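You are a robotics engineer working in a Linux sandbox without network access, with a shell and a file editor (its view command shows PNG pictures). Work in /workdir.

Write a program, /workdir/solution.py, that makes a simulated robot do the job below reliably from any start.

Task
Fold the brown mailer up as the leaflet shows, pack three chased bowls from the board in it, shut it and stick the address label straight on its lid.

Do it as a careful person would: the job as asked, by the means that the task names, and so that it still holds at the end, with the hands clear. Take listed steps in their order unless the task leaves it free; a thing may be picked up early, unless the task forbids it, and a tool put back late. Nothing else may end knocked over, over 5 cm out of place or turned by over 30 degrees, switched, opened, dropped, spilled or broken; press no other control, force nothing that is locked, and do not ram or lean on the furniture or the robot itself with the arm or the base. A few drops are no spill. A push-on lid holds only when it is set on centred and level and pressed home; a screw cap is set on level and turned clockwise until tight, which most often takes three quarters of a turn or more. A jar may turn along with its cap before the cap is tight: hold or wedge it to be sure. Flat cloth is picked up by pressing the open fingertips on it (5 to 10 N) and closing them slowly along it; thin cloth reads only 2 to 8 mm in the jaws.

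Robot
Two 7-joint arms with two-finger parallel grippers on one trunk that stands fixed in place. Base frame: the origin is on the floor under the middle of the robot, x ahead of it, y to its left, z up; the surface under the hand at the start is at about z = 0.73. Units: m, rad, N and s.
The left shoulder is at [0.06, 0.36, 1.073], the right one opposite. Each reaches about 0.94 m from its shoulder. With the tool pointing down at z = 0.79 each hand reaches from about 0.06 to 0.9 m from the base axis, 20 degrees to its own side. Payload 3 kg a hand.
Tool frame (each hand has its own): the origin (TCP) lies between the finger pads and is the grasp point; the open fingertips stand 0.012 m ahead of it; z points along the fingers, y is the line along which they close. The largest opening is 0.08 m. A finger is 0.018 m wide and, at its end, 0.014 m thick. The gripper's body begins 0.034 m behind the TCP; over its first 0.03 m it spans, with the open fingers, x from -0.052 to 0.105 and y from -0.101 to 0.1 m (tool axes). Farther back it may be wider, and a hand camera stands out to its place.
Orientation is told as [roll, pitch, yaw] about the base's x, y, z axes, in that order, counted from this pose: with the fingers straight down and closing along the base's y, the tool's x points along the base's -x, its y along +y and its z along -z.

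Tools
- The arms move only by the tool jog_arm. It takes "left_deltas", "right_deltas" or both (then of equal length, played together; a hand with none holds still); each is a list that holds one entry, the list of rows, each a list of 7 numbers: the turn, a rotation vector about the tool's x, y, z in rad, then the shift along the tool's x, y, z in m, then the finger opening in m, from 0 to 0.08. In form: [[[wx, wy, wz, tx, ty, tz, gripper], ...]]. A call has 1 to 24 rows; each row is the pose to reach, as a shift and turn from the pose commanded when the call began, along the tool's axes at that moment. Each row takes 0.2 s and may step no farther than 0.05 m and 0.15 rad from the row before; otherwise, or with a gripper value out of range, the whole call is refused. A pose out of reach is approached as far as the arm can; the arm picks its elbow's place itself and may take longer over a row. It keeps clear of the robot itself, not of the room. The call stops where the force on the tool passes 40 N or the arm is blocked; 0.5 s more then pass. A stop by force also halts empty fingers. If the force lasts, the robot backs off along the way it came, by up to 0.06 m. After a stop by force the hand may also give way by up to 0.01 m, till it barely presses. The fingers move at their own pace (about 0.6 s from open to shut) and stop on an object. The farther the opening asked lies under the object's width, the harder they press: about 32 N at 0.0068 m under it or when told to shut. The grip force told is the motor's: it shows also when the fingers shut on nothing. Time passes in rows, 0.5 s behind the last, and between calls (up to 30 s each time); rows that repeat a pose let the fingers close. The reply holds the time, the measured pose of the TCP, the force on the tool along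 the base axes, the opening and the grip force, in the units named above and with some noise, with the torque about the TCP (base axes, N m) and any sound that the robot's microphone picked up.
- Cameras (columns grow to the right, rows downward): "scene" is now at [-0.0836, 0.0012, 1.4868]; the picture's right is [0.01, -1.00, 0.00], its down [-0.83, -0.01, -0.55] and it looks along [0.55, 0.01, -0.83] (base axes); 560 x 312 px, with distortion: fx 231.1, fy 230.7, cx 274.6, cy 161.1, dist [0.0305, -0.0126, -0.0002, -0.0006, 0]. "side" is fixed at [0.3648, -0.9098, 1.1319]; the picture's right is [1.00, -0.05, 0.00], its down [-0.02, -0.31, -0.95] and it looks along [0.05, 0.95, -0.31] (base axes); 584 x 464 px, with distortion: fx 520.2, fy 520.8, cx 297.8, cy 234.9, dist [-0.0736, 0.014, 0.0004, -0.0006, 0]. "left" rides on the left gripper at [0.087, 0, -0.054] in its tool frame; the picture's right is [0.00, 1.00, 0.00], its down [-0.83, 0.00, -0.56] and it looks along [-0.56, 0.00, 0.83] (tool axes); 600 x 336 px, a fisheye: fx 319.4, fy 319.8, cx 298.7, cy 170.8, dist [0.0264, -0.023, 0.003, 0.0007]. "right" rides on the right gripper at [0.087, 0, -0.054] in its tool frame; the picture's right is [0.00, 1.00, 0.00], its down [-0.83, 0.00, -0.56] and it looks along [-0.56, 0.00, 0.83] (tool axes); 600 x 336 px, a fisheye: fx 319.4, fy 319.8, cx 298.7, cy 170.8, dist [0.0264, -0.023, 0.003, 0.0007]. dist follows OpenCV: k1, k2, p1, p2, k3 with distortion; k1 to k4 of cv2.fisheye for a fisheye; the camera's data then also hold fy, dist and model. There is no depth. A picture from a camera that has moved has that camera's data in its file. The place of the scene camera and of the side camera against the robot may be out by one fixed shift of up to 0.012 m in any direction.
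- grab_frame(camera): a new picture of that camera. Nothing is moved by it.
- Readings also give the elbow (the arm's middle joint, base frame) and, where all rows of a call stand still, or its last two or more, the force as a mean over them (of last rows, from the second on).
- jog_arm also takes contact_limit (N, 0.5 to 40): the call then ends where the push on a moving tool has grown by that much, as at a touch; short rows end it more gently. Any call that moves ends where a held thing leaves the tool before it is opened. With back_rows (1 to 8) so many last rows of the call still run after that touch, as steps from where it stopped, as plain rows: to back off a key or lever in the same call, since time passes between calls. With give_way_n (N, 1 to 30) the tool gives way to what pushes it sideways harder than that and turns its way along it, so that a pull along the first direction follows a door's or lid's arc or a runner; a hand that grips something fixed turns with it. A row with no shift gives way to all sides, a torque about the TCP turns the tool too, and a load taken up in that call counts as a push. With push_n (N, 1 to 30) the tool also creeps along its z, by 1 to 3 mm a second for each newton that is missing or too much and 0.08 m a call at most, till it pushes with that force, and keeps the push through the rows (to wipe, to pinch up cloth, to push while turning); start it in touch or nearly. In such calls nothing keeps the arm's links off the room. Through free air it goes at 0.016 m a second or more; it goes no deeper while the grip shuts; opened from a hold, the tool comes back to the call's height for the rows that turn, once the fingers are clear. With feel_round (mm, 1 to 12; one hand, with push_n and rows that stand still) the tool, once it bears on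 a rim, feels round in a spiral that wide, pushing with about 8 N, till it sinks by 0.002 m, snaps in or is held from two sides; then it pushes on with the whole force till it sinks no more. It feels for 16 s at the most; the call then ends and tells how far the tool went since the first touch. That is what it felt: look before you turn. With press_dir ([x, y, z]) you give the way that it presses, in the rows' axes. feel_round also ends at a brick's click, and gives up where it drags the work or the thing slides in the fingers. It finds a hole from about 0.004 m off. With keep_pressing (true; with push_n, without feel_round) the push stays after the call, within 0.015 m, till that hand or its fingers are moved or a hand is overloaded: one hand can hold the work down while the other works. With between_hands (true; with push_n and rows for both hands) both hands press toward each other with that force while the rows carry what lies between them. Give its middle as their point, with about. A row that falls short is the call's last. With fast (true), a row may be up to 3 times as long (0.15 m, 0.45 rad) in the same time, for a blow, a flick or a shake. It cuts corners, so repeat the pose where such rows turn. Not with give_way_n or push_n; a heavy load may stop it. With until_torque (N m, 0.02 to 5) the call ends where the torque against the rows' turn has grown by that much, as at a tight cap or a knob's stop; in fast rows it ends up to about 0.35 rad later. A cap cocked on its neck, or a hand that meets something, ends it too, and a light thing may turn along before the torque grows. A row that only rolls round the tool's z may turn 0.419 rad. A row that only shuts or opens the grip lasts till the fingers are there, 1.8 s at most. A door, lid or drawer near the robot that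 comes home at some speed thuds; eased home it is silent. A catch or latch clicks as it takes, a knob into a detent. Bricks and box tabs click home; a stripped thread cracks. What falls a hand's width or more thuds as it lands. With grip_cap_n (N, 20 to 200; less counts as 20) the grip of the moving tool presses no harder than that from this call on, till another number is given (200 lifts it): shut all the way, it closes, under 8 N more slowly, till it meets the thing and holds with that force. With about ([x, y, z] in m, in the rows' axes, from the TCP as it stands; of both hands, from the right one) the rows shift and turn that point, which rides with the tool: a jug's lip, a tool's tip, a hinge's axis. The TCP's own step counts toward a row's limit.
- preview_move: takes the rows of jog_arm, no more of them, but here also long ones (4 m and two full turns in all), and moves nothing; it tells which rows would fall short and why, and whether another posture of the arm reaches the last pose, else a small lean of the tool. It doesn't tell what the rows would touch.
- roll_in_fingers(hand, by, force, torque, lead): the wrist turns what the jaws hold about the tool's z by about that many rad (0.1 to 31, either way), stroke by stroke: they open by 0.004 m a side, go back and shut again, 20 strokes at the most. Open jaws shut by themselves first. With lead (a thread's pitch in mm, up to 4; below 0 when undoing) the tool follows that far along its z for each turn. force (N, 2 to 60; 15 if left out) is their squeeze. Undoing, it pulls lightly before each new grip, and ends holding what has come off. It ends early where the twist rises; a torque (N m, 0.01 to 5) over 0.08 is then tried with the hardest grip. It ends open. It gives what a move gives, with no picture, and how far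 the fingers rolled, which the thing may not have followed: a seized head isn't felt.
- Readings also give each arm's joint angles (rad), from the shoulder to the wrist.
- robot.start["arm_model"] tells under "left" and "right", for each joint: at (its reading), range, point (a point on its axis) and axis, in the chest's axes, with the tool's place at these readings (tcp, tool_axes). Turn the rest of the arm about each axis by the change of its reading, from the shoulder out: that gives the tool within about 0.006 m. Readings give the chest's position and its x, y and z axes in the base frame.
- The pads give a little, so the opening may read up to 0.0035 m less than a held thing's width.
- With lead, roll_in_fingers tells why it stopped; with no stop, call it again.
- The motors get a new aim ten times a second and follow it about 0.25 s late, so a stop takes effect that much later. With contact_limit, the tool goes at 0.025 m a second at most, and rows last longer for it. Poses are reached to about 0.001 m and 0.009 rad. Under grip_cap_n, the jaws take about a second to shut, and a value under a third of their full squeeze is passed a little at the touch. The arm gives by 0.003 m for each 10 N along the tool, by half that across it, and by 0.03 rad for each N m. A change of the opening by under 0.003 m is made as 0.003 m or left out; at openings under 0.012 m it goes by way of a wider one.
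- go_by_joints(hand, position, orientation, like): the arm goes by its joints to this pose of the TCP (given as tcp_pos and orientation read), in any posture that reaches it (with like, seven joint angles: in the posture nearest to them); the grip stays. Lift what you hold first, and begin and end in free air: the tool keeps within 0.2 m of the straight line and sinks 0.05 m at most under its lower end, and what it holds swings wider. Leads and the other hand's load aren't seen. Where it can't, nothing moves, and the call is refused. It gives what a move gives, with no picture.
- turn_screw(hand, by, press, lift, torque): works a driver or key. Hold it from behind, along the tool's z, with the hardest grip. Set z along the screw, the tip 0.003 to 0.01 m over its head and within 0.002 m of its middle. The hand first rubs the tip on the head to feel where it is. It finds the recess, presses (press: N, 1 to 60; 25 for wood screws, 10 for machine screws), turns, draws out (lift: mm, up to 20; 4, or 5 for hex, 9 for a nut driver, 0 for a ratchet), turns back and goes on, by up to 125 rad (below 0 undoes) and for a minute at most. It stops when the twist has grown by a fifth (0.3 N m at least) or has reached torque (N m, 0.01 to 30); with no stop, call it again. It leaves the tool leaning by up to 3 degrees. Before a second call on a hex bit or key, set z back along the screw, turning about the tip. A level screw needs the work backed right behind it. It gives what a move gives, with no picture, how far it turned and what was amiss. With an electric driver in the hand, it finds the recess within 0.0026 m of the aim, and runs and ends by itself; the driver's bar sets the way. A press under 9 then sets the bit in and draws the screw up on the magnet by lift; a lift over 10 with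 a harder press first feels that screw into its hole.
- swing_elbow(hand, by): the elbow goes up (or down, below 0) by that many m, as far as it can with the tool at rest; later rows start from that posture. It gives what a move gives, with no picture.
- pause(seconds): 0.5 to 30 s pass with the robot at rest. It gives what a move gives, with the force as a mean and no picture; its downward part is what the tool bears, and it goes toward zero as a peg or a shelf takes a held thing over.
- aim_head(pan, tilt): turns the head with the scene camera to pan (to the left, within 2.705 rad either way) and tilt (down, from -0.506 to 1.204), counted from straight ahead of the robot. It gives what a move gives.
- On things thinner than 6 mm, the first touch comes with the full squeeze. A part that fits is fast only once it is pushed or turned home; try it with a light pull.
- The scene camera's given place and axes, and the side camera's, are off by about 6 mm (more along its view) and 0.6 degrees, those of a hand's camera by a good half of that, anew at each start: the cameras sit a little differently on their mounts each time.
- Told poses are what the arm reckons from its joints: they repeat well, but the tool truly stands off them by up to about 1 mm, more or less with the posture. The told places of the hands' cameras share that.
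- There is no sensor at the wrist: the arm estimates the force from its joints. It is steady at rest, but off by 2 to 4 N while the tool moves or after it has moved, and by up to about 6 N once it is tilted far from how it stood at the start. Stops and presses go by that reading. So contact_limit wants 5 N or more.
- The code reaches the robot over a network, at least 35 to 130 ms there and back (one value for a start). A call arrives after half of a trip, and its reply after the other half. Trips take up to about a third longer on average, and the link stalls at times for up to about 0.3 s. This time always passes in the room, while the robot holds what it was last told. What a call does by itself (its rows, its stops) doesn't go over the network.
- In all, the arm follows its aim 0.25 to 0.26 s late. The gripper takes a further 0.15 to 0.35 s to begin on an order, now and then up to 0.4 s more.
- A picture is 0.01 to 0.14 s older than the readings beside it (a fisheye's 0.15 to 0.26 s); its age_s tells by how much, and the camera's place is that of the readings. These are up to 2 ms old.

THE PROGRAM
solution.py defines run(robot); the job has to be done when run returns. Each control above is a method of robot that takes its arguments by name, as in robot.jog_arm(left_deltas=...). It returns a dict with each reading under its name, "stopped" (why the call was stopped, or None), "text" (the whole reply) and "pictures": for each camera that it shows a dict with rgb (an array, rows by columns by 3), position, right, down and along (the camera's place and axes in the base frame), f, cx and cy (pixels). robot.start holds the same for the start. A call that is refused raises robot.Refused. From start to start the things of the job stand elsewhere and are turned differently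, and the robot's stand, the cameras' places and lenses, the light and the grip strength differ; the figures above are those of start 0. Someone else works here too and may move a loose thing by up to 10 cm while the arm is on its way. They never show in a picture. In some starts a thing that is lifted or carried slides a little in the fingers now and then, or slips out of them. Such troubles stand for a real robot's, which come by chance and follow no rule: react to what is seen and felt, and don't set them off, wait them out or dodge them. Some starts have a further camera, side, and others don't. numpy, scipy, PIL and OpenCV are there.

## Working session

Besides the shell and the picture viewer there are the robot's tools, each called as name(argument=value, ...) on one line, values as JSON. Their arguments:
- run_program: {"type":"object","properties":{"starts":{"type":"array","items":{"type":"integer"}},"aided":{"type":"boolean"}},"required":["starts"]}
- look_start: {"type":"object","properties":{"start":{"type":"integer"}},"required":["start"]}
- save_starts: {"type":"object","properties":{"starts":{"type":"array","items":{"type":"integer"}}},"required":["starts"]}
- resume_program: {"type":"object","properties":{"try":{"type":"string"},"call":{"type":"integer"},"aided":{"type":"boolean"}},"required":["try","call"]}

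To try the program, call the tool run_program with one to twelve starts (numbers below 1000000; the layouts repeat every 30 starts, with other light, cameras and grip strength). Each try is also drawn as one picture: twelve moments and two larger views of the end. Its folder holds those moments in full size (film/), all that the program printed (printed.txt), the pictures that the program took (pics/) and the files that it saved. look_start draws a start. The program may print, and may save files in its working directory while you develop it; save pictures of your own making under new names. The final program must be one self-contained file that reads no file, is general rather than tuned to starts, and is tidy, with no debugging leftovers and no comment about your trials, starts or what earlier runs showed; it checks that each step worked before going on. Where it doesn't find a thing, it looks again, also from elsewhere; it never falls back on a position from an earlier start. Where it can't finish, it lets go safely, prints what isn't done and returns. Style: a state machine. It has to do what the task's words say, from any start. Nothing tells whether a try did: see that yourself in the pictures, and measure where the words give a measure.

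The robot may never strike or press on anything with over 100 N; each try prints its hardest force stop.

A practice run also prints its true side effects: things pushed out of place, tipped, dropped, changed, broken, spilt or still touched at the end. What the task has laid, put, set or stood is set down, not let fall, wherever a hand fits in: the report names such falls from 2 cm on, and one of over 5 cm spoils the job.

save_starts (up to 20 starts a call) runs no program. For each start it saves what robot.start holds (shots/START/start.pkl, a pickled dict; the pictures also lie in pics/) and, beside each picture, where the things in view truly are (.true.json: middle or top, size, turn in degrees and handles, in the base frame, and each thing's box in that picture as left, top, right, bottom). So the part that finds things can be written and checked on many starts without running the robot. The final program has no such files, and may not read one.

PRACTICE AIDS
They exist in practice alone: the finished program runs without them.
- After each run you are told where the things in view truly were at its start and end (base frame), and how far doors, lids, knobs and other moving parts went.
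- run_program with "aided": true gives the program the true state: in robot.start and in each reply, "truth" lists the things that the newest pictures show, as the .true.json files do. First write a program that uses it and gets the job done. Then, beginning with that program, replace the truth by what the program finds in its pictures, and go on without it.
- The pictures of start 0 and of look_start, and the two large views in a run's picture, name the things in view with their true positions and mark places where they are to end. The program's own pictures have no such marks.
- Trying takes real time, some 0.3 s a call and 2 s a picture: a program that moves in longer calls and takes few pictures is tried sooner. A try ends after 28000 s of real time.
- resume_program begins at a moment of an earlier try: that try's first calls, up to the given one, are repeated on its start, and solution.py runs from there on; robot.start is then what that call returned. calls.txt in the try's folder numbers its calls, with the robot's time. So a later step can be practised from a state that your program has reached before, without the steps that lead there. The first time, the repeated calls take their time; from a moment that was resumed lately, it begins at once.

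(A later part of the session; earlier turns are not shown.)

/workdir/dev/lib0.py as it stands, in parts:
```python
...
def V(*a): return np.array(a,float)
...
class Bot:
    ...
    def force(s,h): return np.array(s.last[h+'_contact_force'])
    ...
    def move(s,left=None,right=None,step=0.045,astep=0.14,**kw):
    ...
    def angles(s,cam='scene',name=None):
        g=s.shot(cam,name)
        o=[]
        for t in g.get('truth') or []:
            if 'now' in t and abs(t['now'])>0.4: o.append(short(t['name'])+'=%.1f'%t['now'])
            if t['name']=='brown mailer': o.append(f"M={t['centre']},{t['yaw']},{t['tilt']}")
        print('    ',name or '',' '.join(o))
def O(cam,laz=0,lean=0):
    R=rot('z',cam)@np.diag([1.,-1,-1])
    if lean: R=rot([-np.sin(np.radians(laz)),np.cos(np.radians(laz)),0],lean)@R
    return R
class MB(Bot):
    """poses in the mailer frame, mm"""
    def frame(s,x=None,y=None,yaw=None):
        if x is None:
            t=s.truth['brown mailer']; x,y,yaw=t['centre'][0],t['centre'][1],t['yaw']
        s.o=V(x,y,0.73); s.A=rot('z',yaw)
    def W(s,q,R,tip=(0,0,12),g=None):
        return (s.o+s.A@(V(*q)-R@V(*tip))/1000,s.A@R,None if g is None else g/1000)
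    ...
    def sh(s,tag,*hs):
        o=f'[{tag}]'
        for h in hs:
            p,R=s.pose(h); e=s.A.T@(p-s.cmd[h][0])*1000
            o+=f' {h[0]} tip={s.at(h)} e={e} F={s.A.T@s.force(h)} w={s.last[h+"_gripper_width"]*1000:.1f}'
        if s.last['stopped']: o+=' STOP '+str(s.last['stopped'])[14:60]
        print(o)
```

```bash
cd /workdir/dev; python3 - <<'E'
import json,glob
for s in range(30):
    t=json.load(open(glob.glob(f'../shots/{s}/pics/*scene*.true.json')[0]))['things']
    d={x['name']:x for x in t}
    m=d.get('brown mailer');b=d.get('board');l=d.get('address label')
    print(s,m and (m['centre'][:2],m['yaw']),b and (b['centre'][:2],b['yaw']),l and (l['centre'][:2],l['yaw']))
E
cat > e14.py <<'E'
def run(robot):
    b=MB(robot); b.frame(); W=b.W
    b.move(left=[W((-200,0,220),O(180),g=80)],right=[W((185,110,220),O(90),g=0)])
    out=[]
    for R,tip,g in ((O(90),(0,0,12),0),(O(90,90,20),(9,0,12),0)):
        b.move(right=[W((185,110,10),R,tip,g)]); b.move(right=[W((185,110,-5),R,tip)],step=0.003)
        f=[]
        for y in (135,95):
            b.move(right=[W((185,y,-5),R,tip)],step=0.004); f.append(b.A.T@b.force('right'))
        out.append(np.round((f[1][1]-f[0][1])/(f[0][2]+f[1][2]),2))
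        b.move(right=[W((185,95,30),R,tip)])
    R=O(90); b.move(right=[W((0,0,30),R),W((0,0,10),R)]); b.move(right=[W((0,0,-2),R)],step=0.003); f=[]
    for y in (15,-12):
        b.move(right=[W((0,y,-2),R)],step=0.004); f.append(b.A.T@b.force('right'))
    out.append(np.round((f[1][1]-f[0][1])/(f[0][2]+f[1][2]),2)); print('mu tip, edge, card',out)
    b.move(right=[W((0,-12,40),R)]); b.angles('right'); b.frame()
    Rr=O(0,0,20)
    b.move(right=[W((0,0,30),Rr),W((0,0,12),Rr)]); b.move(right=[W((0,0,-1.5),Rr)],step=0.003); b.angles('right'); b.frame()
    R=O(270,180,3); tip=(0,-40,12)
    if (R@V(*tip))[0]>0: tip=(0,40,12)
    b.move(left=[W((-220,0,150),R,tip),W((-220,0,6),R,tip)]); b.move(left=[W((-220,0,-0.3),R,tip)],step=0.003)
    pre=5
    b.move(left=[W((-214.5+pre,0,-0.3),R,tip)],step=0.003); b.sh('pre','left')
    b.move(left=[W((-214.5+pre+h*h/120,0,h),R,tip) for h in (4,8,12,17,22,28,35,42,50)],step=0.01); b.angles('left')
    b.move(left=[W((-220,0,50),R,tip)]); b.angles('left')
    R=O(180,90,3); tip=(0,-40,12); X=-10
    if (R@V(*tip))[1]<0: tip=(0,40,12)
    b.move(left=[W((-220,0,120),R,tip),W((X-100,280,120),R,tip),W((X,280,60),R,tip),W((X,280,6),R,tip)]); b.move(left=[W((X,280,-0.3),R,tip)],step=0.003)
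    b.move(left=[W((X,274-pre,-0.3),R,tip)],step=0.003); b.sh('pre','left')
    b.move(left=[W((X,274-pre-h*h/200,h),R,tip) for h in (4,8,12,17,22,28,35,42,50,60,70)],step=0.01); b.angles('left')
    b.move(left=[W((X,285,70),R,tip)]); b.angles('left')
    b.move(left=[W((X,285,170),R,tip)],right=[W((0,0,100),Rr)])
E
./mk lib0.py e14.py
```

```text
0 ([0.393, 0.005], -53.0) ([0.444, 0.362], -75.0) ([0.427, -0.37], -116.0)
1 ([0.602, 0.049], -93.0) ([0.614, 0.41], -80.0) ([0.596, -0.358], -55.0)
2 ([0.479, 0.116], -129.0) ([0.565, 0.424], -100.0) ([0.434, -0.315], -58.0)
3 ([0.487, -0.014], -108.0) ([0.501, 0.352], -77.0) ([0.422, -0.297], -94.0)
4 ([0.437, 0.07], -102.0) None ([0.492, -0.383], -80.0)
5 ([0.521, 0.051], -157.0) ([0.563, 0.281], -88.0) ([0.376, -0.355], -110.0)
6 ([0.538, -0.015], -80.0) ([0.618, 0.39], -91.0) ([0.506, -0.341], -116.0)
7 ([0.562, 0.033], -54.0) ([0.543, 0.392], -89.0) ([0.481, -0.311], -82.0)
8 ([0.427, 0.066], -107.0) ([0.556, 0.355], -101.0) ([0.435, -0.381], -69.0)
9 ([0.589, -0.006], -111.0) None ([0.67, -0.384], -113.0)
10 ([0.492, 0.034], -115.0) ([0.589, 0.375], -85.0) ([0.493, -0.302], -98.0)
11 ([0.426, 0.01], -104.0) None ([0.477, -0.327], -123.0)
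12 ([0.571, 0.063], -93.0) ([0.631, 0.407], -65.0) ([0.573, -0.291], -74.0)
13 ([0.59, 0.002], -67.0) ([0.596, 0.319], -82.0) ([0.537, -0.373], -97.0)
14 ([0.484, 0.115], -95.0) ([0.509, 0.415], -83.0) ([0.33, -0.315], -116.0)
15 ([0.551, 0.034], -16.0) ([0.522, 0.405], -65.0) ([0.48, -0.279], -93.0)
16 ([0.549, 0.056], -89.0) None ([0.514, -0.275], -115.0)
17 ([0.433, -0.021], -110.0) None ([0.486, -0.314], -103.0)
18 ([0.543, 0.018], -59.0) ([0.557, 0.363], -106.0) ([0.526, -0.389], -81.0)
19 ([0.546, 0.001], -90.0) ([0.619, 0.35], -71.0) ([0.528, -0.323], -92.0)
20 ([0.408, 0.052], -116.0) ([0.45, 0.372], -92.0) ([0.451, -0.298], -70.0)
21 ([0.616, 0.13], -79.0) None ([0.7, -0.219], -83.0)
22 ([0.599, 0.075], -140.0) ([0.629, 0.385], -86.0) ([0.613, -0.339], -126.0)
23 ([0.574, 0.076], -109.0) ([0.685, 0.351], -101.0) ([0.555, -0.358], -60.0)
24 ([0.501, -0.052], -74.0) ([0.564, 0.325], -107.0) ([0.522, -0.368], -72.0)
25 ([0.497, 0.009], -113.0) None ([0.44, -0.308], -113.0)
26 ([0.58, 0.017], -114.0) ([0.587, 0.438], -93.0) ([0.535, -0.337], -84.0)
27 ([0.498, -0.054], -84.0) None ([0.483, -0.337], -84.0)
28 ([0.421, 0.069], -88.0) ([0.518, 0.421], -96.0) ([0.467, -0.276], -94.0)
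29 ([0.448, 0.031], -118.0) ([0.51, 0.353], -116.0) ([0.459, -0.396], -101.0)
```

run_program(starts=[28,14,4], aided=true)

```text
start 28: the program ran to its end; ended at 43 s after 35 calls; force stops 0; side effects: none; picture: runs/020_start28/film.png
truly, at the start (base frame, m): brown mailer middle [0.421, 0.069, 0.731], turned -88.0 degrees; chased bowl middle [0.424, 0.43, 0.751], turned -96.0 degrees; brown mailer inside top [0.425, 0.069, 0.733], turned -88.0 degrees; chased bowl middle [0.518, 0.421, 0.751], turned -96.0 degrees; chased bowl middle [0.613, 0.411, 0.751], turned -96.0 degrees; address label middle [0.467, -0.276, 0.805], turned -94.0 degrees; board middle [0.518, 0.421, 0.735], turned -96.0 degrees; brown mailer right lid wing middle [0.595, -0.037, 0.731], turned to 0.0 degrees (shut 90.0, open 0.0); brown mailer left inner wall middle [0.416, 0.258, 0.731], turned to 0.0 degrees (shut 90.0, open 0.0); brown mailer tuck flap middle [0.671, 0.076, 0.731], turned to -0.0 degrees (shut 90.0, open 0.0); leaflet middle [0.886, 0.04, 0.863], turned -87.0 degrees; brown mailer lid middle [0.59, 0.074, 0.731], turned to -0.0 degrees (shut 90.0, open 0.0); brown mailer left wall top middle [0.417, 0.229, 0.731], turned to 0.0 degrees (shut 90.0, open 0.0); brown mailer right back ear middle [0.508, -0.054, 0.731], turned to 0.0 degrees (shut 90.0, open 0.0); brown mailer left outer wall middle [0.417, 0.199, 0.731], turned to -0.0 degrees (shut 90.0, open 0.0); brown mailer back wall middle [0.506, 0.072, 0.731], turned to -0.0 degrees (shut 90.0, open 0.0)
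truly, at the end (base frame, m): brown mailer middle [0.415, 0.064, 0.732], turned -88.0 degrees; chased bowl middle [0.424, 0.43, 0.751], turned -96.0 degrees; brown mailer inside top [0.419, 0.064, 0.733], turned -88.0 degrees; chased bowl middle [0.518, 0.421, 0.751], turned -96.0 degrees; chased bowl middle [0.613, 0.411, 0.751], turned -96.0 degrees; address label middle [0.467, -0.276, 0.805], turned -94.0 degrees; brown mailer tuck flap middle [0.665, 0.072, 0.732], turned to -0.0 degrees (shut 90.0, open 0.0); brown mailer lid middle [0.585, 0.07, 0.732], turned to 0.0 degrees (shut 90.0, open 0.0); brown mailer left lid wing middle [0.582, 0.181, 0.732], turned to 0.0 degrees (shut 90.0, open 0.0); brown mailer right lid wing middle [0.59, -0.042, 0.732], turned to 0.0 degrees (shut 90.0, open 0.0); brown mailer back wall middle [0.501, 0.067, 0.732], turned to -0.0 degrees (shut 90.0, open 0.0); brown mailer right back ear middle [0.504, -0.059, 0.732], turned to 0.0 degrees (shut 90.0, open 0.0); leaflet middle [0.886, 0.04, 0.863], turned -87.0 degrees; brown mailer left back ear middle [0.495, 0.192, 0.732], turned to 0.0 degrees (shut 90.0, open 0.0); label feeder middle [0.51, -0.279, 0.767], turned -94.0 degrees; brown mailer right inner wall middle [0.422, -0.125, 0.732], turned to -0.0 degrees (shut 90.0, open 0.0)
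truly, parts that move: brown mailer right lid wing turns from 90 (shut) to 0 (open) degrees: 0 at the start, 0 to 0 on the way, 0 at the end; brown mailer left inner wall turns from 90 (shut) to 0 (open) degrees: 0 at the start, 0 to 0 on the way, -0 at the end; brown mailer tuck flap turns from 90 (shut) to 0 (open) degrees: -0 at the start, -0 to -0 on the way, -0 at the end; brown mailer lid turns from 90 (shut) to 0 (open) degrees: -0 at the start, -0 to -0 on the way, 0 at the end; brown mailer left wall top turns from 90 (shut) to 0 (open) degrees: 0 at the start, 0 to 0 on the way, -0 at the end; brown mailer right back ear turns from 90 (shut) to 0 (open) degrees: 0 at the start, 0 to 0 on the way, 0 at the end; brown mailer left outer wall turns from 90 (shut) to 0 (open) degrees: -0 at the start, -0 to 0.2 on the way, 0.2 at the end; brown mailer back wall turns from 90 (shut) to 0 (open) degrees: -0 at the start, -0 to -0 on the way, -0 at the end
  !! right hand out of reach, approached as far as the arm can: row 1 (row 1: joint 2, 7 at its end (1 is at the shoulder); short by 0.031 m and 0.122 rad)
   !! right hand out of reach, approached as far as the arm can: row 2 (row 2: joint 2, 7 at its end (1 is at the shoulder); short by 0.003 m and 0.017 rad)
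   !! right hand out of reach, approached as far as the arm can: row 2 (row 2: joint 2, 7 at its end (1 is at the shoulder); short by 0.004 m and 0.017 rad)
   !! right hand out of reach, approached as far as the arm can: row 2 (row 2: joint 2, 7 at its end (1 is at the shoulder); short by 0.004 m and 0.017 rad)
   !! right hand out of reach, approached as far as the arm can: row 1 (row 1: joint 2, 7 at its end (1 is at the shoulder); short by 0.026 m and 0.122 rad)
   !! right hand out of reach, approached as far as the arm can: row 1 (row 1: joint 2, 7 at its end (1 is at the shoulder); short by 0.039 m and 0.105 rad)
   !! right hand out of reach, approached as far as the arm can: row 2 (row 2: joint 2, 7 at its end (1 is at the shoulder); short by 0.004 m and 0.017 rad)
   !! right hand out of reach, approached as far as the arm can: row 2 (row 2: joint 2, 7 at its end (1 is at the shoulder); short by 0.005 m and 0.017 rad)
   !! right hand out of reach, approached as far as the arm can: row 2 (row 2: joint 2, 7 at its end (1 is at the shoulder); short by 0.005 m and 0.017 rad)
mu tip, edge, card [np.float64(-0.31), np.float64(-2.16), np.float64(-2.59)]
   !! right hand out of reach, approached as far as the arm can: row 1 (row 1: joint 2, 7 at its end (1 is at the shoulder); short by 0.037 m and 0.105 rad)
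      M=[0.421, 0.069, 0.731],-88.0,0
   !! right hand out of reach, approached as far as the arm can: row 1 (row 1: joint 2, 7 at its end (1 is at the shoulder); short by 0.016 m and 0.14 rad)
   !! right hand out of reach, approached as far as the arm can: row 2 (row 2: joint 2, 7 at its end (1 is at the shoulder); short by 0.005 m and 0.052 rad)
      M=[0.421, 0.069, 0.731],-88.0,0
[pre] l tip=[-169.7    0.4    2.8] e=[-0.1  0.4  1. ] F=[-2.  -1.3  5.3] w=80.0
      M=[0.422, 0.064, 0.732],-88.0,0
      M=[0.422, 0.064, 0.732],-88.0,0
[pre] l tip=[-10.6 230.2   3.4] e=[-0.6  1.1  1.6] F=[-0.7  2.8  2.6] w=80.0
      M=[0.415, 0.064, 0.732],-88.0,0
      M=[0.415, 0.064, 0.732],-88.0,0
   !! right hand out of reach, approached as far as the arm can: row 1 (row 1: joint 2, 7 at its end (1 is at the shoulder); short by 0.014 m and 0.14 rad)

start 14: the program ran to its end; ended at 58 s after 35 calls; force stops 3, the hardest at 81 N; side effects: none; picture: runs/020_start14/film.png
truly, at the start (base frame, m): brown mailer middle [0.484, 0.115, 0.731], turned -95.0 degrees; chased bowl middle [0.509, 0.415, 0.751], turned -83.0 degrees; brown mailer inside top [0.488, 0.115, 0.733], turned -95.0 degrees; chased bowl middle [0.603, 0.427, 0.751], turned -83.0 degrees; chased bowl middle [0.415, 0.404, 0.751], turned -83.0 degrees; address label middle [0.33, -0.315, 0.805], turned -116.0 degrees; board middle [0.509, 0.415, 0.735], turned -83.0 degrees; brown mailer right lid wing middle [0.644, -0.011, 0.731], turned to 0.0 degrees (shut 90.0, open 0.0); brown mailer right back ear middle [0.556, -0.018, 0.731], turned to 0.0 degrees (shut 90.0, open 0.0); brown mailer left inner wall middle [0.501, 0.304, 0.731], turned to 0.0 degrees (shut 90.0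, open 0.0); brown mailer lid middle [0.652, 0.1, 0.731], turned to -0.0 degrees (shut 90.0, open 0.0); brown mailer left wall top middle [0.498, 0.275, 0.731], turned to 0.0 degrees (shut 90.0, open 0.0); brown mailer tuck flap middle [0.732, 0.092, 0.731], turned to -0.0 degrees (shut 90.0, open 0.0); brown mailer back wall middle [0.569, 0.107, 0.731], turned to -0.0 degrees (shut 90.0, open 0.0); leaflet middle [0.864, 0.124, 0.863], turned -86.0 degrees; brown mailer right outer wall middle [0.471, -0.014, 0.731], turned to -0.0 degrees (shut 90.0, open 0.0)
truly, at the end (base frame, m): brown mailer middle [0.467, 0.111, 0.732], turned -94.0 degrees; chased bowl middle [0.52, 0.403, 0.751], turned -88.0 degrees; brown mailer inside top [0.471, 0.111, 0.733], turned -94.0 degrees; chased bowl middle [0.615, 0.406, 0.751], turned -88.0 degrees; chased bowl middle [0.425, 0.4, 0.751], turned -88.0 degrees; address label middle [0.33, -0.315, 0.805], turned -116.0 degrees; brown mailer back wall middle [0.552, 0.105, 0.731], turned to -0.0 degrees (shut 90.0, open 0.0); brown mailer front wall middle [0.382, 0.117, 0.732], turned to 0.0 degrees (shut 90.0, open 0.0); brown mailer left outer wall middle [0.475, 0.241, 0.732], turned to 0.0 degrees (shut 90.0, open 0.0); brown mailer right outer wall middle [0.458, -0.019, 0.732], turned to 0.0 degrees (shut 90.0, open 0.0); brown mailer tuck flap middle [0.716, 0.094, 0.732], turned to -0.0 degrees (shut 90.0, open 0.0); leaflet middle [0.883, 0.124, 0.863], turned -86.0 degrees; brown mailer left back ear middle [0.559, 0.231, 0.732], turned to 0.0 degrees (shut 90.0, open 0.0); brown mailer right back ear middle [0.542, -0.02, 0.732], turned to 0.0 degrees (shut 90.0, open 0.0); brown mailer left front ear middle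 [0.391, 0.242, 0.732], turned to 0.0 degrees (shut 90.0, open 0.0); brown mailer right front ear middle [0.374, -0.009, 0.732], turned to 0.0 degrees (shut 90.0, open 0.0)
truly, parts that move: brown mailer right lid wing turns from 90 (shut) to 0 (open) degrees: 0 at the start, 0 to 0 on the way, 0 at the end; brown mailer right back ear turns from 90 (shut) to 0 (open) degrees: 0 at the start, 0 to 0 on the way, 0 at the end; brown mailer left inner wall turns from 90 (shut) to 0 (open) degrees: 0 at the start, 0 to 0 on the way, -0 at the end; brown mailer lid turns from 90 (shut) to 0 (open) degrees: -0 at the start, -0 to -0 on the way, 0 at the end; brown mailer left wall top turns from 90 (shut) to 0 (open) degrees: 0 at the start, 0 to 0 on the way, -0 at the end; brown mailer tuck flap turns from 90 (shut) to 0 (open) degrees: -0 at the start, -0 to -0 on the way, -0 at the end; brown mailer back wall turns from 90 (shut) to 0 (open) degrees: -0 at the start, -0 to -0 on the way, -0 at the end; brown mailer right outer wall turns from 90 (shut) to 0 (open) degrees: -0 at the start, -0 to -0 on the way, 0 at the end
mu tip, edge, card [np.float64(0.97), np.float64(0.81), np.float64(0.54)]
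      M=[0.473, 0.117, 0.732],-95.0,0
      M=[0.473, 0.117, 0.731],-95.0,0
[pre] l tip=[-172.7    5.2   11. ] e=[-2.7  5.1  9.2] F=[-7.4  2.4 22.9] w=80.0
      M=[0.475, 0.111, 0.732],-94.0,0
      M=[0.475, 0.111, 0.732],-94.0,0
[pre] l tip=[-10.3 230.1   2.8] e=[-0.3  1.   1. ] F=[0.5 3.  3.5] w=80.0
      M=[0.467, 0.111, 0.731],-94.0,0
      M=[0.467, 0.111, 0.732],-94.0,0

start 4: the program ran to its end; ended at 54 s after 35 calls; force stops 2, the hardest at 50 N; side effects: none; picture: runs/020_start4/film.png
truly, at the start (base frame, m): brown mailer middle [0.437, 0.07, 0.731], turned -102.0 degrees; chased bowl middle [0.623, 0.318, 0.751], turned -115.0 degrees; brown mailer inside top [0.441, 0.069, 0.733], turned -102.0 degrees; chased bowl middle [0.537, 0.358, 0.751], turned -115.0 degrees; chased bowl middle [0.451, 0.397, 0.751], turned -115.0 degrees; address label middle [0.492, -0.383, 0.805], turned -80.0 degrees; brown mailer right back ear middle [0.493, -0.071, 0.731], turned to 0.0 degrees (shut 90.0, open 0.0); brown mailer right outer wall middle [0.41, -0.057, 0.731], turned to -0.0 degrees (shut 90.0, open 0.0); brown mailer right wall top middle [0.404, -0.086, 0.731], turned to 0.0 degrees (shut 90.0, open 0.0); brown mailer back wall middle [0.521, 0.052, 0.731], turned to -0.0 degrees (shut 90.0, open 0.0); brown mailer right lid wing middle [0.581, -0.074, 0.731], turned to 0.0 degrees (shut 90.0, open 0.0); brown mailer right inner wall middle [0.398, -0.115, 0.731], turned to 0.0 degrees (shut 90.0, open 0.0); brown mailer lid middle [0.603, 0.035, 0.731], turned to -0.0 degrees (shut 90.0, open 0.0); brown mailer right front ear middle [0.328, -0.036, 0.731], turned to -0.0 degrees (shut 90.0, open 0.0); brown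 mailer front wall middle [0.354, 0.088, 0.731], turned to 0.0 degrees (shut 90.0, open 0.0); brown mailer tuck flap middle [0.681, 0.018, 0.731], turned to -0.0 degrees (shut 90.0, open 0.0)
truly, at the end (base frame, m): brown mailer middle [0.422, 0.073, 0.731], turned -102.0 degrees; chased bowl middle [0.623, 0.318, 0.751], turned -115.0 degrees; brown mailer inside top [0.426, 0.072, 0.733], turned -102.0 degrees; chased bowl middle [0.537, 0.358, 0.751], turned -115.0 degrees; chased bowl middle [0.451, 0.397, 0.751], turned -115.0 degrees; address label middle [0.492, -0.383, 0.805], turned -80.0 degrees; brown mailer back wall middle [0.506, 0.055, 0.731], turned to -0.0 degrees (shut 90.0, open 0.0); brown mailer front wall middle [0.339, 0.09, 0.732], turned to 0.2 degrees (shut 90.0, open 0.0); brown mailer right outer wall middle [0.396, -0.055, 0.732], turned to 0.0 degrees (shut 90.0, open 0.0); brown mailer left outer wall middle [0.448, 0.2, 0.732], turned to 0.1 degrees (shut 90.0, open 0.0); brown mailer tuck flap middle [0.667, 0.022, 0.732], turned to 1.2 degrees (shut 90.0, open 0.0); brown mailer right back ear middle [0.479, -0.068, 0.732], turned to 0.0 degrees (shut 90.0, open 0.0); brown mailer right front ear middle [0.314, -0.034, 0.732], turned to 0.0 degrees (shut 90.0, open 0.0); brown mailer left back ear middle [0.53, 0.179, 0.732], turned to 0.0 degrees (shut 90.0, open 0.0); brown mailer left front ear middle [0.365, 0.213, 0.732], turned to 0.0 degrees (shut 90.0, open 0.0); brown mailer right wall top middle [0.39, -0.084, 0.732], turned to -0.0 degrees (shut 90.0, open 0.0)
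truly, parts that move: brown mailer right back ear turns from 90 (shut) to 0 (open) degrees: 0 at the start, 0 to 0 on the way, 0 at the end; brown mailer right outer wall turns from 90 (shut) to 0 (open) degrees: -0 at the start, -0 to -0 on the way, 0 at the end; brown mailer right wall top turns from 90 (shut) to 0 (open) degrees: 0 at the start, 0 to 0 on the way, -0 at the end; brown mailer back wall turns from 90 (shut) to 0 (open) degrees: -0 at the start, -0 to -0 on the way, -0 at the end; brown mailer right lid wing turns from 90 (shut) to 0 (open) degrees: 0 at the start, 0 to 0 on the way, 0 at the end; brown mailer right inner wall turns from 90 (shut) to 0 (open) degrees: 0 at the start, 0 to 0 on the way, 0 at the end; brown mailer lid turns from 90 (shut) to 0 (open) degrees: -0 at the start, -0 to 0.1 on the way, 0 at the end; brown mailer right front ear turns from 90 (shut) to 0 (open) degrees: -0 at the start, -0 to -0 on the way, 0 at the end
mu tip, edge, card [np.float64(1.11), np.float64(0.75), np.float64(0.36)]
      M=[0.428, 0.073, 0.731],-102.0,0
      M=[0.428, 0.073, 0.731],-102.0,0
[pre] l tip=[-173.2   -0.6    2.8] e=[-3.6 -0.5  1. ] F=[-11.   -0.6   0.9] w=80.1
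      M=[0.428, 0.071, 0.731],-102.0,0 LWT=2.4 LIW=-1.1
      M=[0.428, 0.071, 0.731],-102.0,0 LIW=-1.1 LWT=2.4
[pre] l tip=[-10.3 230.9   3.2] e=[-0.4  1.8  1.4] F=[-0.3  6.9  1. ] w=80.1
      M=[0.422, 0.073, 0.732],-102.0,0 TF=1.2
      M=[0.422, 0.073, 0.732],-102.0,0 TF=1.2
```

```bash
mkdir -p /workdir/src; cd /workdir/src; cat > a_geo.py <<'E'
"""Folds a roll-end mailer, packs three bowls in it, shuts it and labels it.

Lengths are in mm and angles in degrees, except where the robot's own calls are made.
The mailer's frame has its origin on the table under the middle of the base, X toward
the right side wall, Y toward the lid and Z up.
"""
import cv2
import numpy as np
from scipy import ndimage, optimize
from scipy.spatial.transform import Rotation

LEFT, RIGHT = -1, 1
HAND = {LEFT: "left", RIGHT: "right"}
EX, EY, EZ = np.eye(3)


def vec(*values):
    return np.array(values, float)


def sin(angle):
    return np.sin(np.radians(angle))


def cos(angle):
    return np.cos(np.radians(angle))


def turn(axis, angle):
    return Rotation.from_rotvec(np.radians(angle) * np.asarray(axis, float)).as_matrix()


def wrap(angle):
    return (angle + 180) % 360 - 180


def steps(first, last, size):
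    """Evenly spaced values after `first` up to `last`, at most `size` apart."""
    return np.linspace(first, last, int(np.ceil(abs(last - first) / size - 1e-9)) + 1)[1:]


class Pose:
    """A rigid placement; `a @ b` chains two, `a(points)` places points."""

    def __init__(self, p=(0, 0, 0), R=np.eye(3)):
        self.p, self.R = np.array(p, float), R

    def __matmul__(self, other):
        return Pose(self(other.p), self.R @ other.R)

    def __call__(self, points):
        return np.asarray(points, float) @ self.R.T + self.p

    def inverse(self):
        return Pose(-self.R.T @ self.p, self.R.T)

    def shifted(self, *shift):
        return Pose(self.p + shift, self.R)


def hinge(point, axis, angle):
    R = turn(axis, angle)
    return Pose(point - R @ np.asarray(point, float), R)


# ---------------------------------------------------------------- the hand

TIP = 11.7                      # how far the fingertips stand ahead of the TCP
DOWN = np.diag([1.0, -1.0, -1.0])


def attitude(side, heading, lean=0.0, toward=0.0):
    """Axes of a hand that points down with its camera toward `heading` and whose wrist
    then leans toward `toward`. Headings count from outward (0) to backward (90)."""
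    if side == LEFT:
        heading, toward = 180 - heading, 180 - toward
    return turn((-sin(toward), cos(toward), 0), lean) @ turn(EZ, heading) @ DOWN


def place(point, R, on_tool=(0, 0, TIP)):
    """The tool pose with axes R that brings the tool's point `on_tool` to `point`."""
    return Pose(np.asarray(point, float) - R @ np.asarray(on_tool, float), R)


def hand_boxes(opening):
    """The gripper as boxes (low corner, high corner) in its tool frame, fingertips first."""
    half = opening / 2
    boxes = []
    for reach, top, end in ((14, -9, TIP), (19, -19, -9), (26, -34, -19)):
        boxes += [((-9, half, top), (9, half + reach, end)), ((-9, -half - reach, top), (9, -half, end))]
    boxes += [((-20, -102, -70), (20, 102, -34)), ((-26, -102, -108), (26, 102, -70)),
              ((-52, -16, -80), (-20, 16, -44)), ((20, -7, -85), (80, 7, -58)),
              ((76, -14, -82), (108, 14, -47)), ((-42, -42, -270), (42, 42, -108))]
    return np.array(boxes, float)


# ---------------------------------------------------------------- the blank

CARD = 3.0
MID = CARD / 2                  # the creases lie in the middle of the card
HALF_DEPTH, HALF_WIDTH = 59.0, 103.2
FRONT_HEIGHT, WALL_HEIGHT = 52.5, 53.2
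WALL_TOP, INNER_HEIGHT = 6.7, 51.4
LID_DEPTH, TUCK_DEPTH = 114.4, 47.4
EAR_X, WING_X, WING_DEPTH = 100.0, 92.0, 44.0
LID_Y = HALF_DEPTH + WALL_HEIGHT
TUCK_Y = LID_Y + LID_DEPTH


def blank():
    """Panels of the flat blank: name -> (parent, point on its crease, crease axis, outline)."""
    def mirrored(half):
        return half + [(-x, y) for x, y in half[::-1]]

    def arc(x, y, radius, first, last, count):
        return [(x + radius * cos(a), y + radius * sin(a)) for a in np.linspace(first, last, count)]

    edge, end = -HALF_DEPTH - FRONT_HEIGHT, TUCK_Y + TUCK_DEPTH
    panels = {
        "base": (None, (0, 0), EX, mirrored([(HALF_WIDTH, -HALF_DEPTH), (HALF_WIDTH, HALF_DEPTH)])),
        "front": ("base", (0, -HALF_DEPTH), -EX,
                  mirrored(arc(0, edge, 10, 80, 0, 5) + [(EAR_X, edge), (EAR_X, -HALF_DEPTH)])),
        "back": ("base", (0, HALF_DEPTH), EX, mirrored([(EAR_X, HALF_DEPTH), (EAR_X, LID_Y)])),
        "lid": ("back", (0, LID_Y), EX, mirrored([(WING_X, LID_Y), (WING_X, TUCK_Y)])),
        "tuck": ("lid", (0, TUCK_Y), EX, mirrored([(88, TUCK_Y)] + arc(68, end - 20, 20, 0, 90, 6))),
    }
    top_x = HALF_WIDTH + WALL_HEIGHT
    inner_x = top_x + WALL_TOP
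    end_x = inner_x + INNER_HEIGHT
    ear = [(EAR_X, 62), (155, 62), (155, 95), (132, 109), (EAR_X, 110)]
    wing = [(WING_X, 114), (107, 120), (120, 131), (130, 146), (136, 164), (136, 204), (WING_X, 220)]
    inner = [(inner_x, -56.5), (end_x, -53.5), (end_x, -42), (end_x + 3, -42), (end_x + 3, -20), (end_x, -20)]
    inner += [(x, -y) for x, y in inner[::-1]]
    for side, name in HAND.items():
        def add(part, parent, x, outline):
            panels[f"{name} {part}"] = (parent, (side * x, 0), -side * EY, [(side * u, v) for u, v in outline])

        add("front ear", "front", EAR_X, [(x, -y) for x, y in ear])
        add("back ear", "back", EAR_X, ear)
        add("wing", "lid", WING_X, wing)
        add("outer", "base", HALF_WIDTH, [(HALF_WIDTH, -60.5), (top_x, -60.5), (top_x, 60.5), (HALF_WIDTH, 60.5)])
        add("top", f"{name} outer", top_x, [(top_x, -58), (inner_x, -58), (inner_x, 58), (top_x, 58)])
        add("inner", f"{name} top", inner_x, inner)
    return {name: (parent, vec(*point, MID), axis, np.array([(x, y, MID) for x, y in outline]))
            for name, (parent, point, axis, outline) in panels.items()}


PANELS = blank()


def fold(angles):
    """For each panel, the pose that takes it from the flat blank to these crease angles."""
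    poses = {}
    for name, (parent, point, axis, _) in PANELS.items():
        poses[name] = poses[parent] @ hinge(point, axis, angles.get(name, 0.0)) if parent else Pose()
    return poses


def part(side, name):
    return f"{HAND[side]} {name}"
E
cat > ../dev/chk.py <<'E'

# ---- dev only: clearance checks
def _poly_pts(P,d=3.0):
    xy=P[:,:2]; lo=xy.min(0); hi=xy.max(0); out=[]
    for a,b in zip(xy,np.roll(xy,-1,0)):
        n=max(2,int(np.linalg.norm(b-a)/d)); out+=list(np.linspace(a,b,n,endpoint=False))
    for x in np.arange(lo[0]+3,hi[0],6):
        for y in np.arange(lo[1]+3,hi[1],6):
            if cv2.pointPolygonTest(xy.astype(np.float32),(float(x),float(y)),False)>0: out.append((x,y))
    out=np.array(out); return np.c_[out,np.full(len(out),MID)]
PPTS={n:_poly_pts(v[3]) for n,v in PANELS.items()}
BOXN=['tip','tip','fin','fin','fin2','fin2','body','body2','block','stalk','cam','wrist']
def box_sdf(P,B):
    c=(B[:,0]+B[:,1])/2; h=(B[:,1]-B[:,0])/2
    q=np.abs(P[:,None,:]-c)-h
    d=np.linalg.norm(np.maximum(q,0),axis=2)+np.minimum(q.max(2),0)
    q=np.stack([np.hypot(P[:,0],P[:,1])-44,q[:,-1,2]],1)
    d[:,-1]=np.linalg.norm(np.maximum(q,0),axis=1)+np.minimum(q.max(1),0)
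    return d
_hp={}
def hand_pts(w):
    w=round(w)
    if w not in _hp:
        out=[];lab=[]
        for i,(lo,hi) in enumerate(hand_boxes(w)[:-1]):
            g=np.stack(np.meshgrid(*[np.linspace(a,b,max(2,int((b-a)/9)+1)) for a,b in zip(lo,hi)],indexing='ij'),-1).reshape(-1,3)
            e=((np.abs(g-lo)<1e-6)|(np.abs(g-hi)<1e-6)).sum(1)>=2
            out+=list(g[e]); lab+=[i]*e.sum()
        for z in np.linspace(-108,-270,10):
            for a in range(0,360,24): out.append((44*cos(a),44*sin(a),z)); lab.append(11)
        _hp[w]=(np.array(out),np.array(lab))
    return _hp[w]
def hh(A,wa,B,wb):
    best=(1e9,'')
    for (A,wa,B,wb,sw) in ((A,wa,B,wb,0),(B,wb,A,wa,1)):
        P,l=hand_pts(wa); d=box_sdf((B.inverse()@A)(P),hand_boxes(wb)); i,j=np.unravel_index(d.argmin(),d.shape)
        n=(BOXN[l[i]],BOXN[j])
        if d[i,j]<best[0]: best=(d[i,j],'/'.join(n[::-1] if sw else n))
    return best
def hcard(T,w,angles,frame=Pose(),skip=()):
    """clearance of each panel to the hand; fingers are ignored on the panels in skip"""
    F=fold(angles); out={}; B=hand_boxes(w); Ti=T.inverse()@frame
    for n in PANELS:
        d=box_sdf((Ti@F[n])(PPTS[n]),B).min(0)-MID
        if n in skip: d[:6]=1e3
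        out[n]=(d.min(),BOXN[d.argmin()])
    return out
def worst(d,k=2):
    return ' '.join(f'{n}:{v[1]}={v[0]:.0f}' for n,v in sorted(d.items(),key=lambda t:t[1][0])[:k])
def henv(T,w):
    P,l=hand_pts(w); Q=T(P); m=l>=2
    lo=Q[m][:,2].min(); low=Q[Q[:,2]<85]; low2=Q[Q[:,2]<38]
    return lo,(low[:,0].min(),low[:,0].max()) if len(low) else (0,0),(low2[:,0].min(),low2[:,0].max()) if len(low2) else (0,0)
E
cd ../dev; cat > opt_ear.py <<'E'
exec(open('../src/a_geo.py').read()); exec(open('chk.py').read())
import sys
np.set_printoptions(precision=0,suppress=True,linewidth=200)
def touch(F,point,normal,R,w,name):
    """tool pose: fingertip centre opposite `point` (flat coords) just touching the panel"""
    n=F.R@normal; T=place(F(point)+n*45,R)
    P=F(PPTS[name]+normal*MID); B=hand_boxes(w)[:6]
    for it in range(12):
        d=box_sdf(T.inverse()(P),B).min()
        if d<0.2: break
        T=T.shifted(*(-n*d))
    return T
hold=place((-45,-59,39.5),attitude(LEFT,0,20,0),(0,0,0))
for wall,wa,lid in (('back',67,0),('back',67,8),('front',90,0)):
  print(wall,wa,lid)
  for beta in (0,30,60,90,120,150):
    ang={'front':90,'back':67,'lid':lid,'right front ear':87}; ang[wall]=wa; nm=f'right {wall} ear'; ang[nm]=beta
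    F=fold(ang)[nm]; sg=1 if wall=='back' else -1
    res=[]
    for hd in range(-180,111,15):
      for lean,tw in [(0,0)]+[(l,t) for l in (15,30) for t in (-90,-45,0,45,90)]:
        R=attitude(RIGHT,hd,lean,tw)
        T=touch(F,vec(141,sg*(59+26),MID),-EZ,R,0,nm)
        d=hcard(T,0,ang,skip=(nm,)); c=min(v[0] for v in d.values())
        lo,x85,_=henv(T,0)
        sc=min(c,lo-3,250-x85[1],15)
        if sc>5: sc=min(sc,hh(T,0,hold,3)[0]-8)
        res.append((sc,hd,lean,tw,worst(d,1)))
    res.sort(key=lambda t:-t[0]+t[2]*0.01)
    print(' ',beta,' | '.join(f'{s:.0f}:{h},{l},{t}' for s,h,l,t,_ in res[:12]),res[0][4])
E
time python3 opt_ear.py
```

```text
back 67 0
  0 7:-165,30,0 | -2:-180,30,-45 | -4:-150,30,45 | -4:-135,15,0 | -5:-165,30,-45 | -6:-180,15,45 | -6:-180,30,0 | -6:-120,15,45 | -6:-150,15,0 | -6:-30,15,-45 | -6:-105,30,90 | -7:-135,15,45 right wing:stalk=7
  30 14:-180,30,0 | 10:-180,30,-45 | 10:-165,30,0 | 7:-180,15,-45 | 6:-165,30,45 | 6:-165,30,-45 | 5:-180,15,0 | 0:-165,15,-45 | -0:-150,30,45 | -2:-180,30,45 | -3:-180,15,45 | -5:-180,15,-90 right wing:body=19
  60 15:-45,15,-45 | 13:-60,15,-90 | 7:-60,15,-45 | 6:-30,0,0 | 6:-45,15,-90 | 5:-45,30,-45 | 5:-45,15,0 | 4:-180,30,0 | 3:-90,15,-90 | 2:-30,15,-45 | 2:-75,15,-90 | 2:-105,15,-90 right wing:block=17
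  90 15:-105,15,-90 | 15:-105,15,-45 | 15:-90,15,-90 | 15:-90,15,-45 | 15:-75,15,-90 | 15:-75,15,-45 | 15:-60,15,-90 | 15:-60,15,-45 | 15:-45,15,-45 | 15:-45,15,0 | 15:-135,30,-45 | 15:-75,30,-90 front:cam=22
  120 15:-90,0,0 | 15:-120,15,-90 | 15:-120,15,-45 | 15:-105,15,-90 | 15:-105,15,-45 | 15:-90,15,-90 | 15:-90,15,-45 | 15:-75,15,-45 | 15:-60,15,-45 | 15:-120,30,-45 | 15:-60,30,-45 | 15:-45,30,-45 right wing:block=16
  150 15:-105,15,-45 | 12:-90,15,-45 | 11:-75,15,-45 | 11:-120,30,-45 | 7:60,30,-90 | 5:-120,15,-45 | 5:-120,15,-90 | 5:-60,30,-45 | 5:-105,30,-45 | 4:-90,0,0 | 4:-105,0,0 | 3:-105,15,0 lid:block=16
back 67 8
  0 1:-180,30,45 | 1:-165,30,0 | -3:-90,30,90 | -4:-180,30,-45 | -5:-165,30,-45 | -6:-180,15,45 | -6:-120,15,45 | -6:-135,15,0 | -6:-180,15,0 | -7:-120,30,90 | -7:-105,30,90 | -7:-150,30,-45 lid:cam=1
  30 14:-180,30,0 | 12:-165,30,0 | 10:-180,30,-45 | 6:-165,30,-45 | 5:-180,15,0 | 4:-150,30,45 | 4:-165,30,45 | 3:-165,15,-45 | 1:-180,15,-45 | -3:-180,15,45 | -3:-165,15,0 | -5:-180,15,-90 right wing:cam=16
  60 10:-45,15,-45 | 6:-60,15,-90 | 6:-45,15,-90 | 5:-60,15,-45 | 5:-45,30,-45 | 5:-180,30,0 | 3:-90,15,-90 | 2:-30,15,-45 | 2:-75,15,-90 | 2:-105,15,-90 | 2:75,15,-90 | 2:-180,30,-90 right wing:block=10
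  90 15:-105,15,-90 | 15:-105,15,-45 | 15:-90,15,-90 | 15:-90,15,-45 | 15:-75,15,-90 | 15:-75,15,-45 | 15:-60,15,-90 | 15:-60,15,-45 | 15:-45,15,-45 | 15:-75,30,-90 | 15:-45,30,-45 | 15:45,30,-90 front:cam=22
  120 15:-105,15,-90 | 15:-105,15,-45 | 15:-90,15,-90 | 15:-90,15,-45 | 15:-75,15,-45 | 15:-60,15,-45 | 15:-120,30,-45 | 15:-60,30,-45 | 15:60,30,-90 | 15:-45,30,-45 | 12:-75,30,-45 | 12:-105,30,-45 right front ear:tip=20
  150 11:-120,30,-45 | 9:-105,15,-45 | 7:-90,15,-45 | 6:-75,15,-45 | 5:-60,30,-45 | 5:-105,30,-45 | 4:60,30,-90 | 1:-60,15,-90 | -1:-60,15,-45 | -1:-120,15,-45 | -1:-105,0,0 | -1:90,30,-90 right front ear:body=11
front 90 0
  0 15:-180,0,0 | 15:-165,0,0 | 15:-150,0,0 | 15:-135,0,0 | 15:-45,0,0 | 15:-30,0,0 | 15:-15,0,0 | 15:0,0,0 | 15:15,0,0 | 15:30,0,0 | 15:45,0,0 | 15:-180,15,-90 right front ear:body=20
  30 15:-180,0,0 | 15:-165,0,0 | 15:-150,0,0 | 15:-135,0,0 | 15:-45,0,0 | 15:-30,0,0 | 15:-15,0,0 | 15:0,0,0 | 15:15,0,0 | 15:30,0,0 | 15:45,0,0 | 15:-180,15,-90 right front ear:body=20
  60 15:-180,0,0 | 15:-165,0,0 | 15:-150,0,0 | 15:-135,0,0 | 15:-60,0,0 | 15:-45,0,0 | 15:-15,0,0 | 15:0,0,0 | 15:15,0,0 | 15:30,0,0 | 15:45,0,0 | 15:-180,15,-90 right wing:body=16
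  90 15:-135,0,0 | 15:-120,0,0 | 15:-105,0,0 | 15:-90,0,0 | 15:-75,0,0 | 15:-60,0,0 | 15:-45,0,0 | 15:-30,0,0 | 15:45,0,0 | 15:60,0,0 | 15:-180,15,-90 | 15:-165,15,-90 lid:body=18
  120 15:-120,0,0 | 15:-105,0,0 | 15:45,0,0 | 15:-150,15,-45 | 15:-135,15,-90 | 15:-135,15,-45 | 15:-135,15,0 | 15:-120,15,-90 | 15:-120,15,-45 | 15:-120,15,0 | 15:-120,15,45 | 15:-120,15,90 right front ear:body=20
  150 15:-120,15,-90 | 15:-120,15,-45 | 15:-105,15,-45 | 15:-105,15,0 | 15:-105,30,45 | 15:-60,30,0 | 15:-120,30,0 | 15:-105,30,-45 | 15:-135,30,0 | 14:-120,15,0 | 14:45,30,0 | 13:60,30,0 front:body=16
real	0m31.679s
user	0m29.234s
sys	0m1.582s
```

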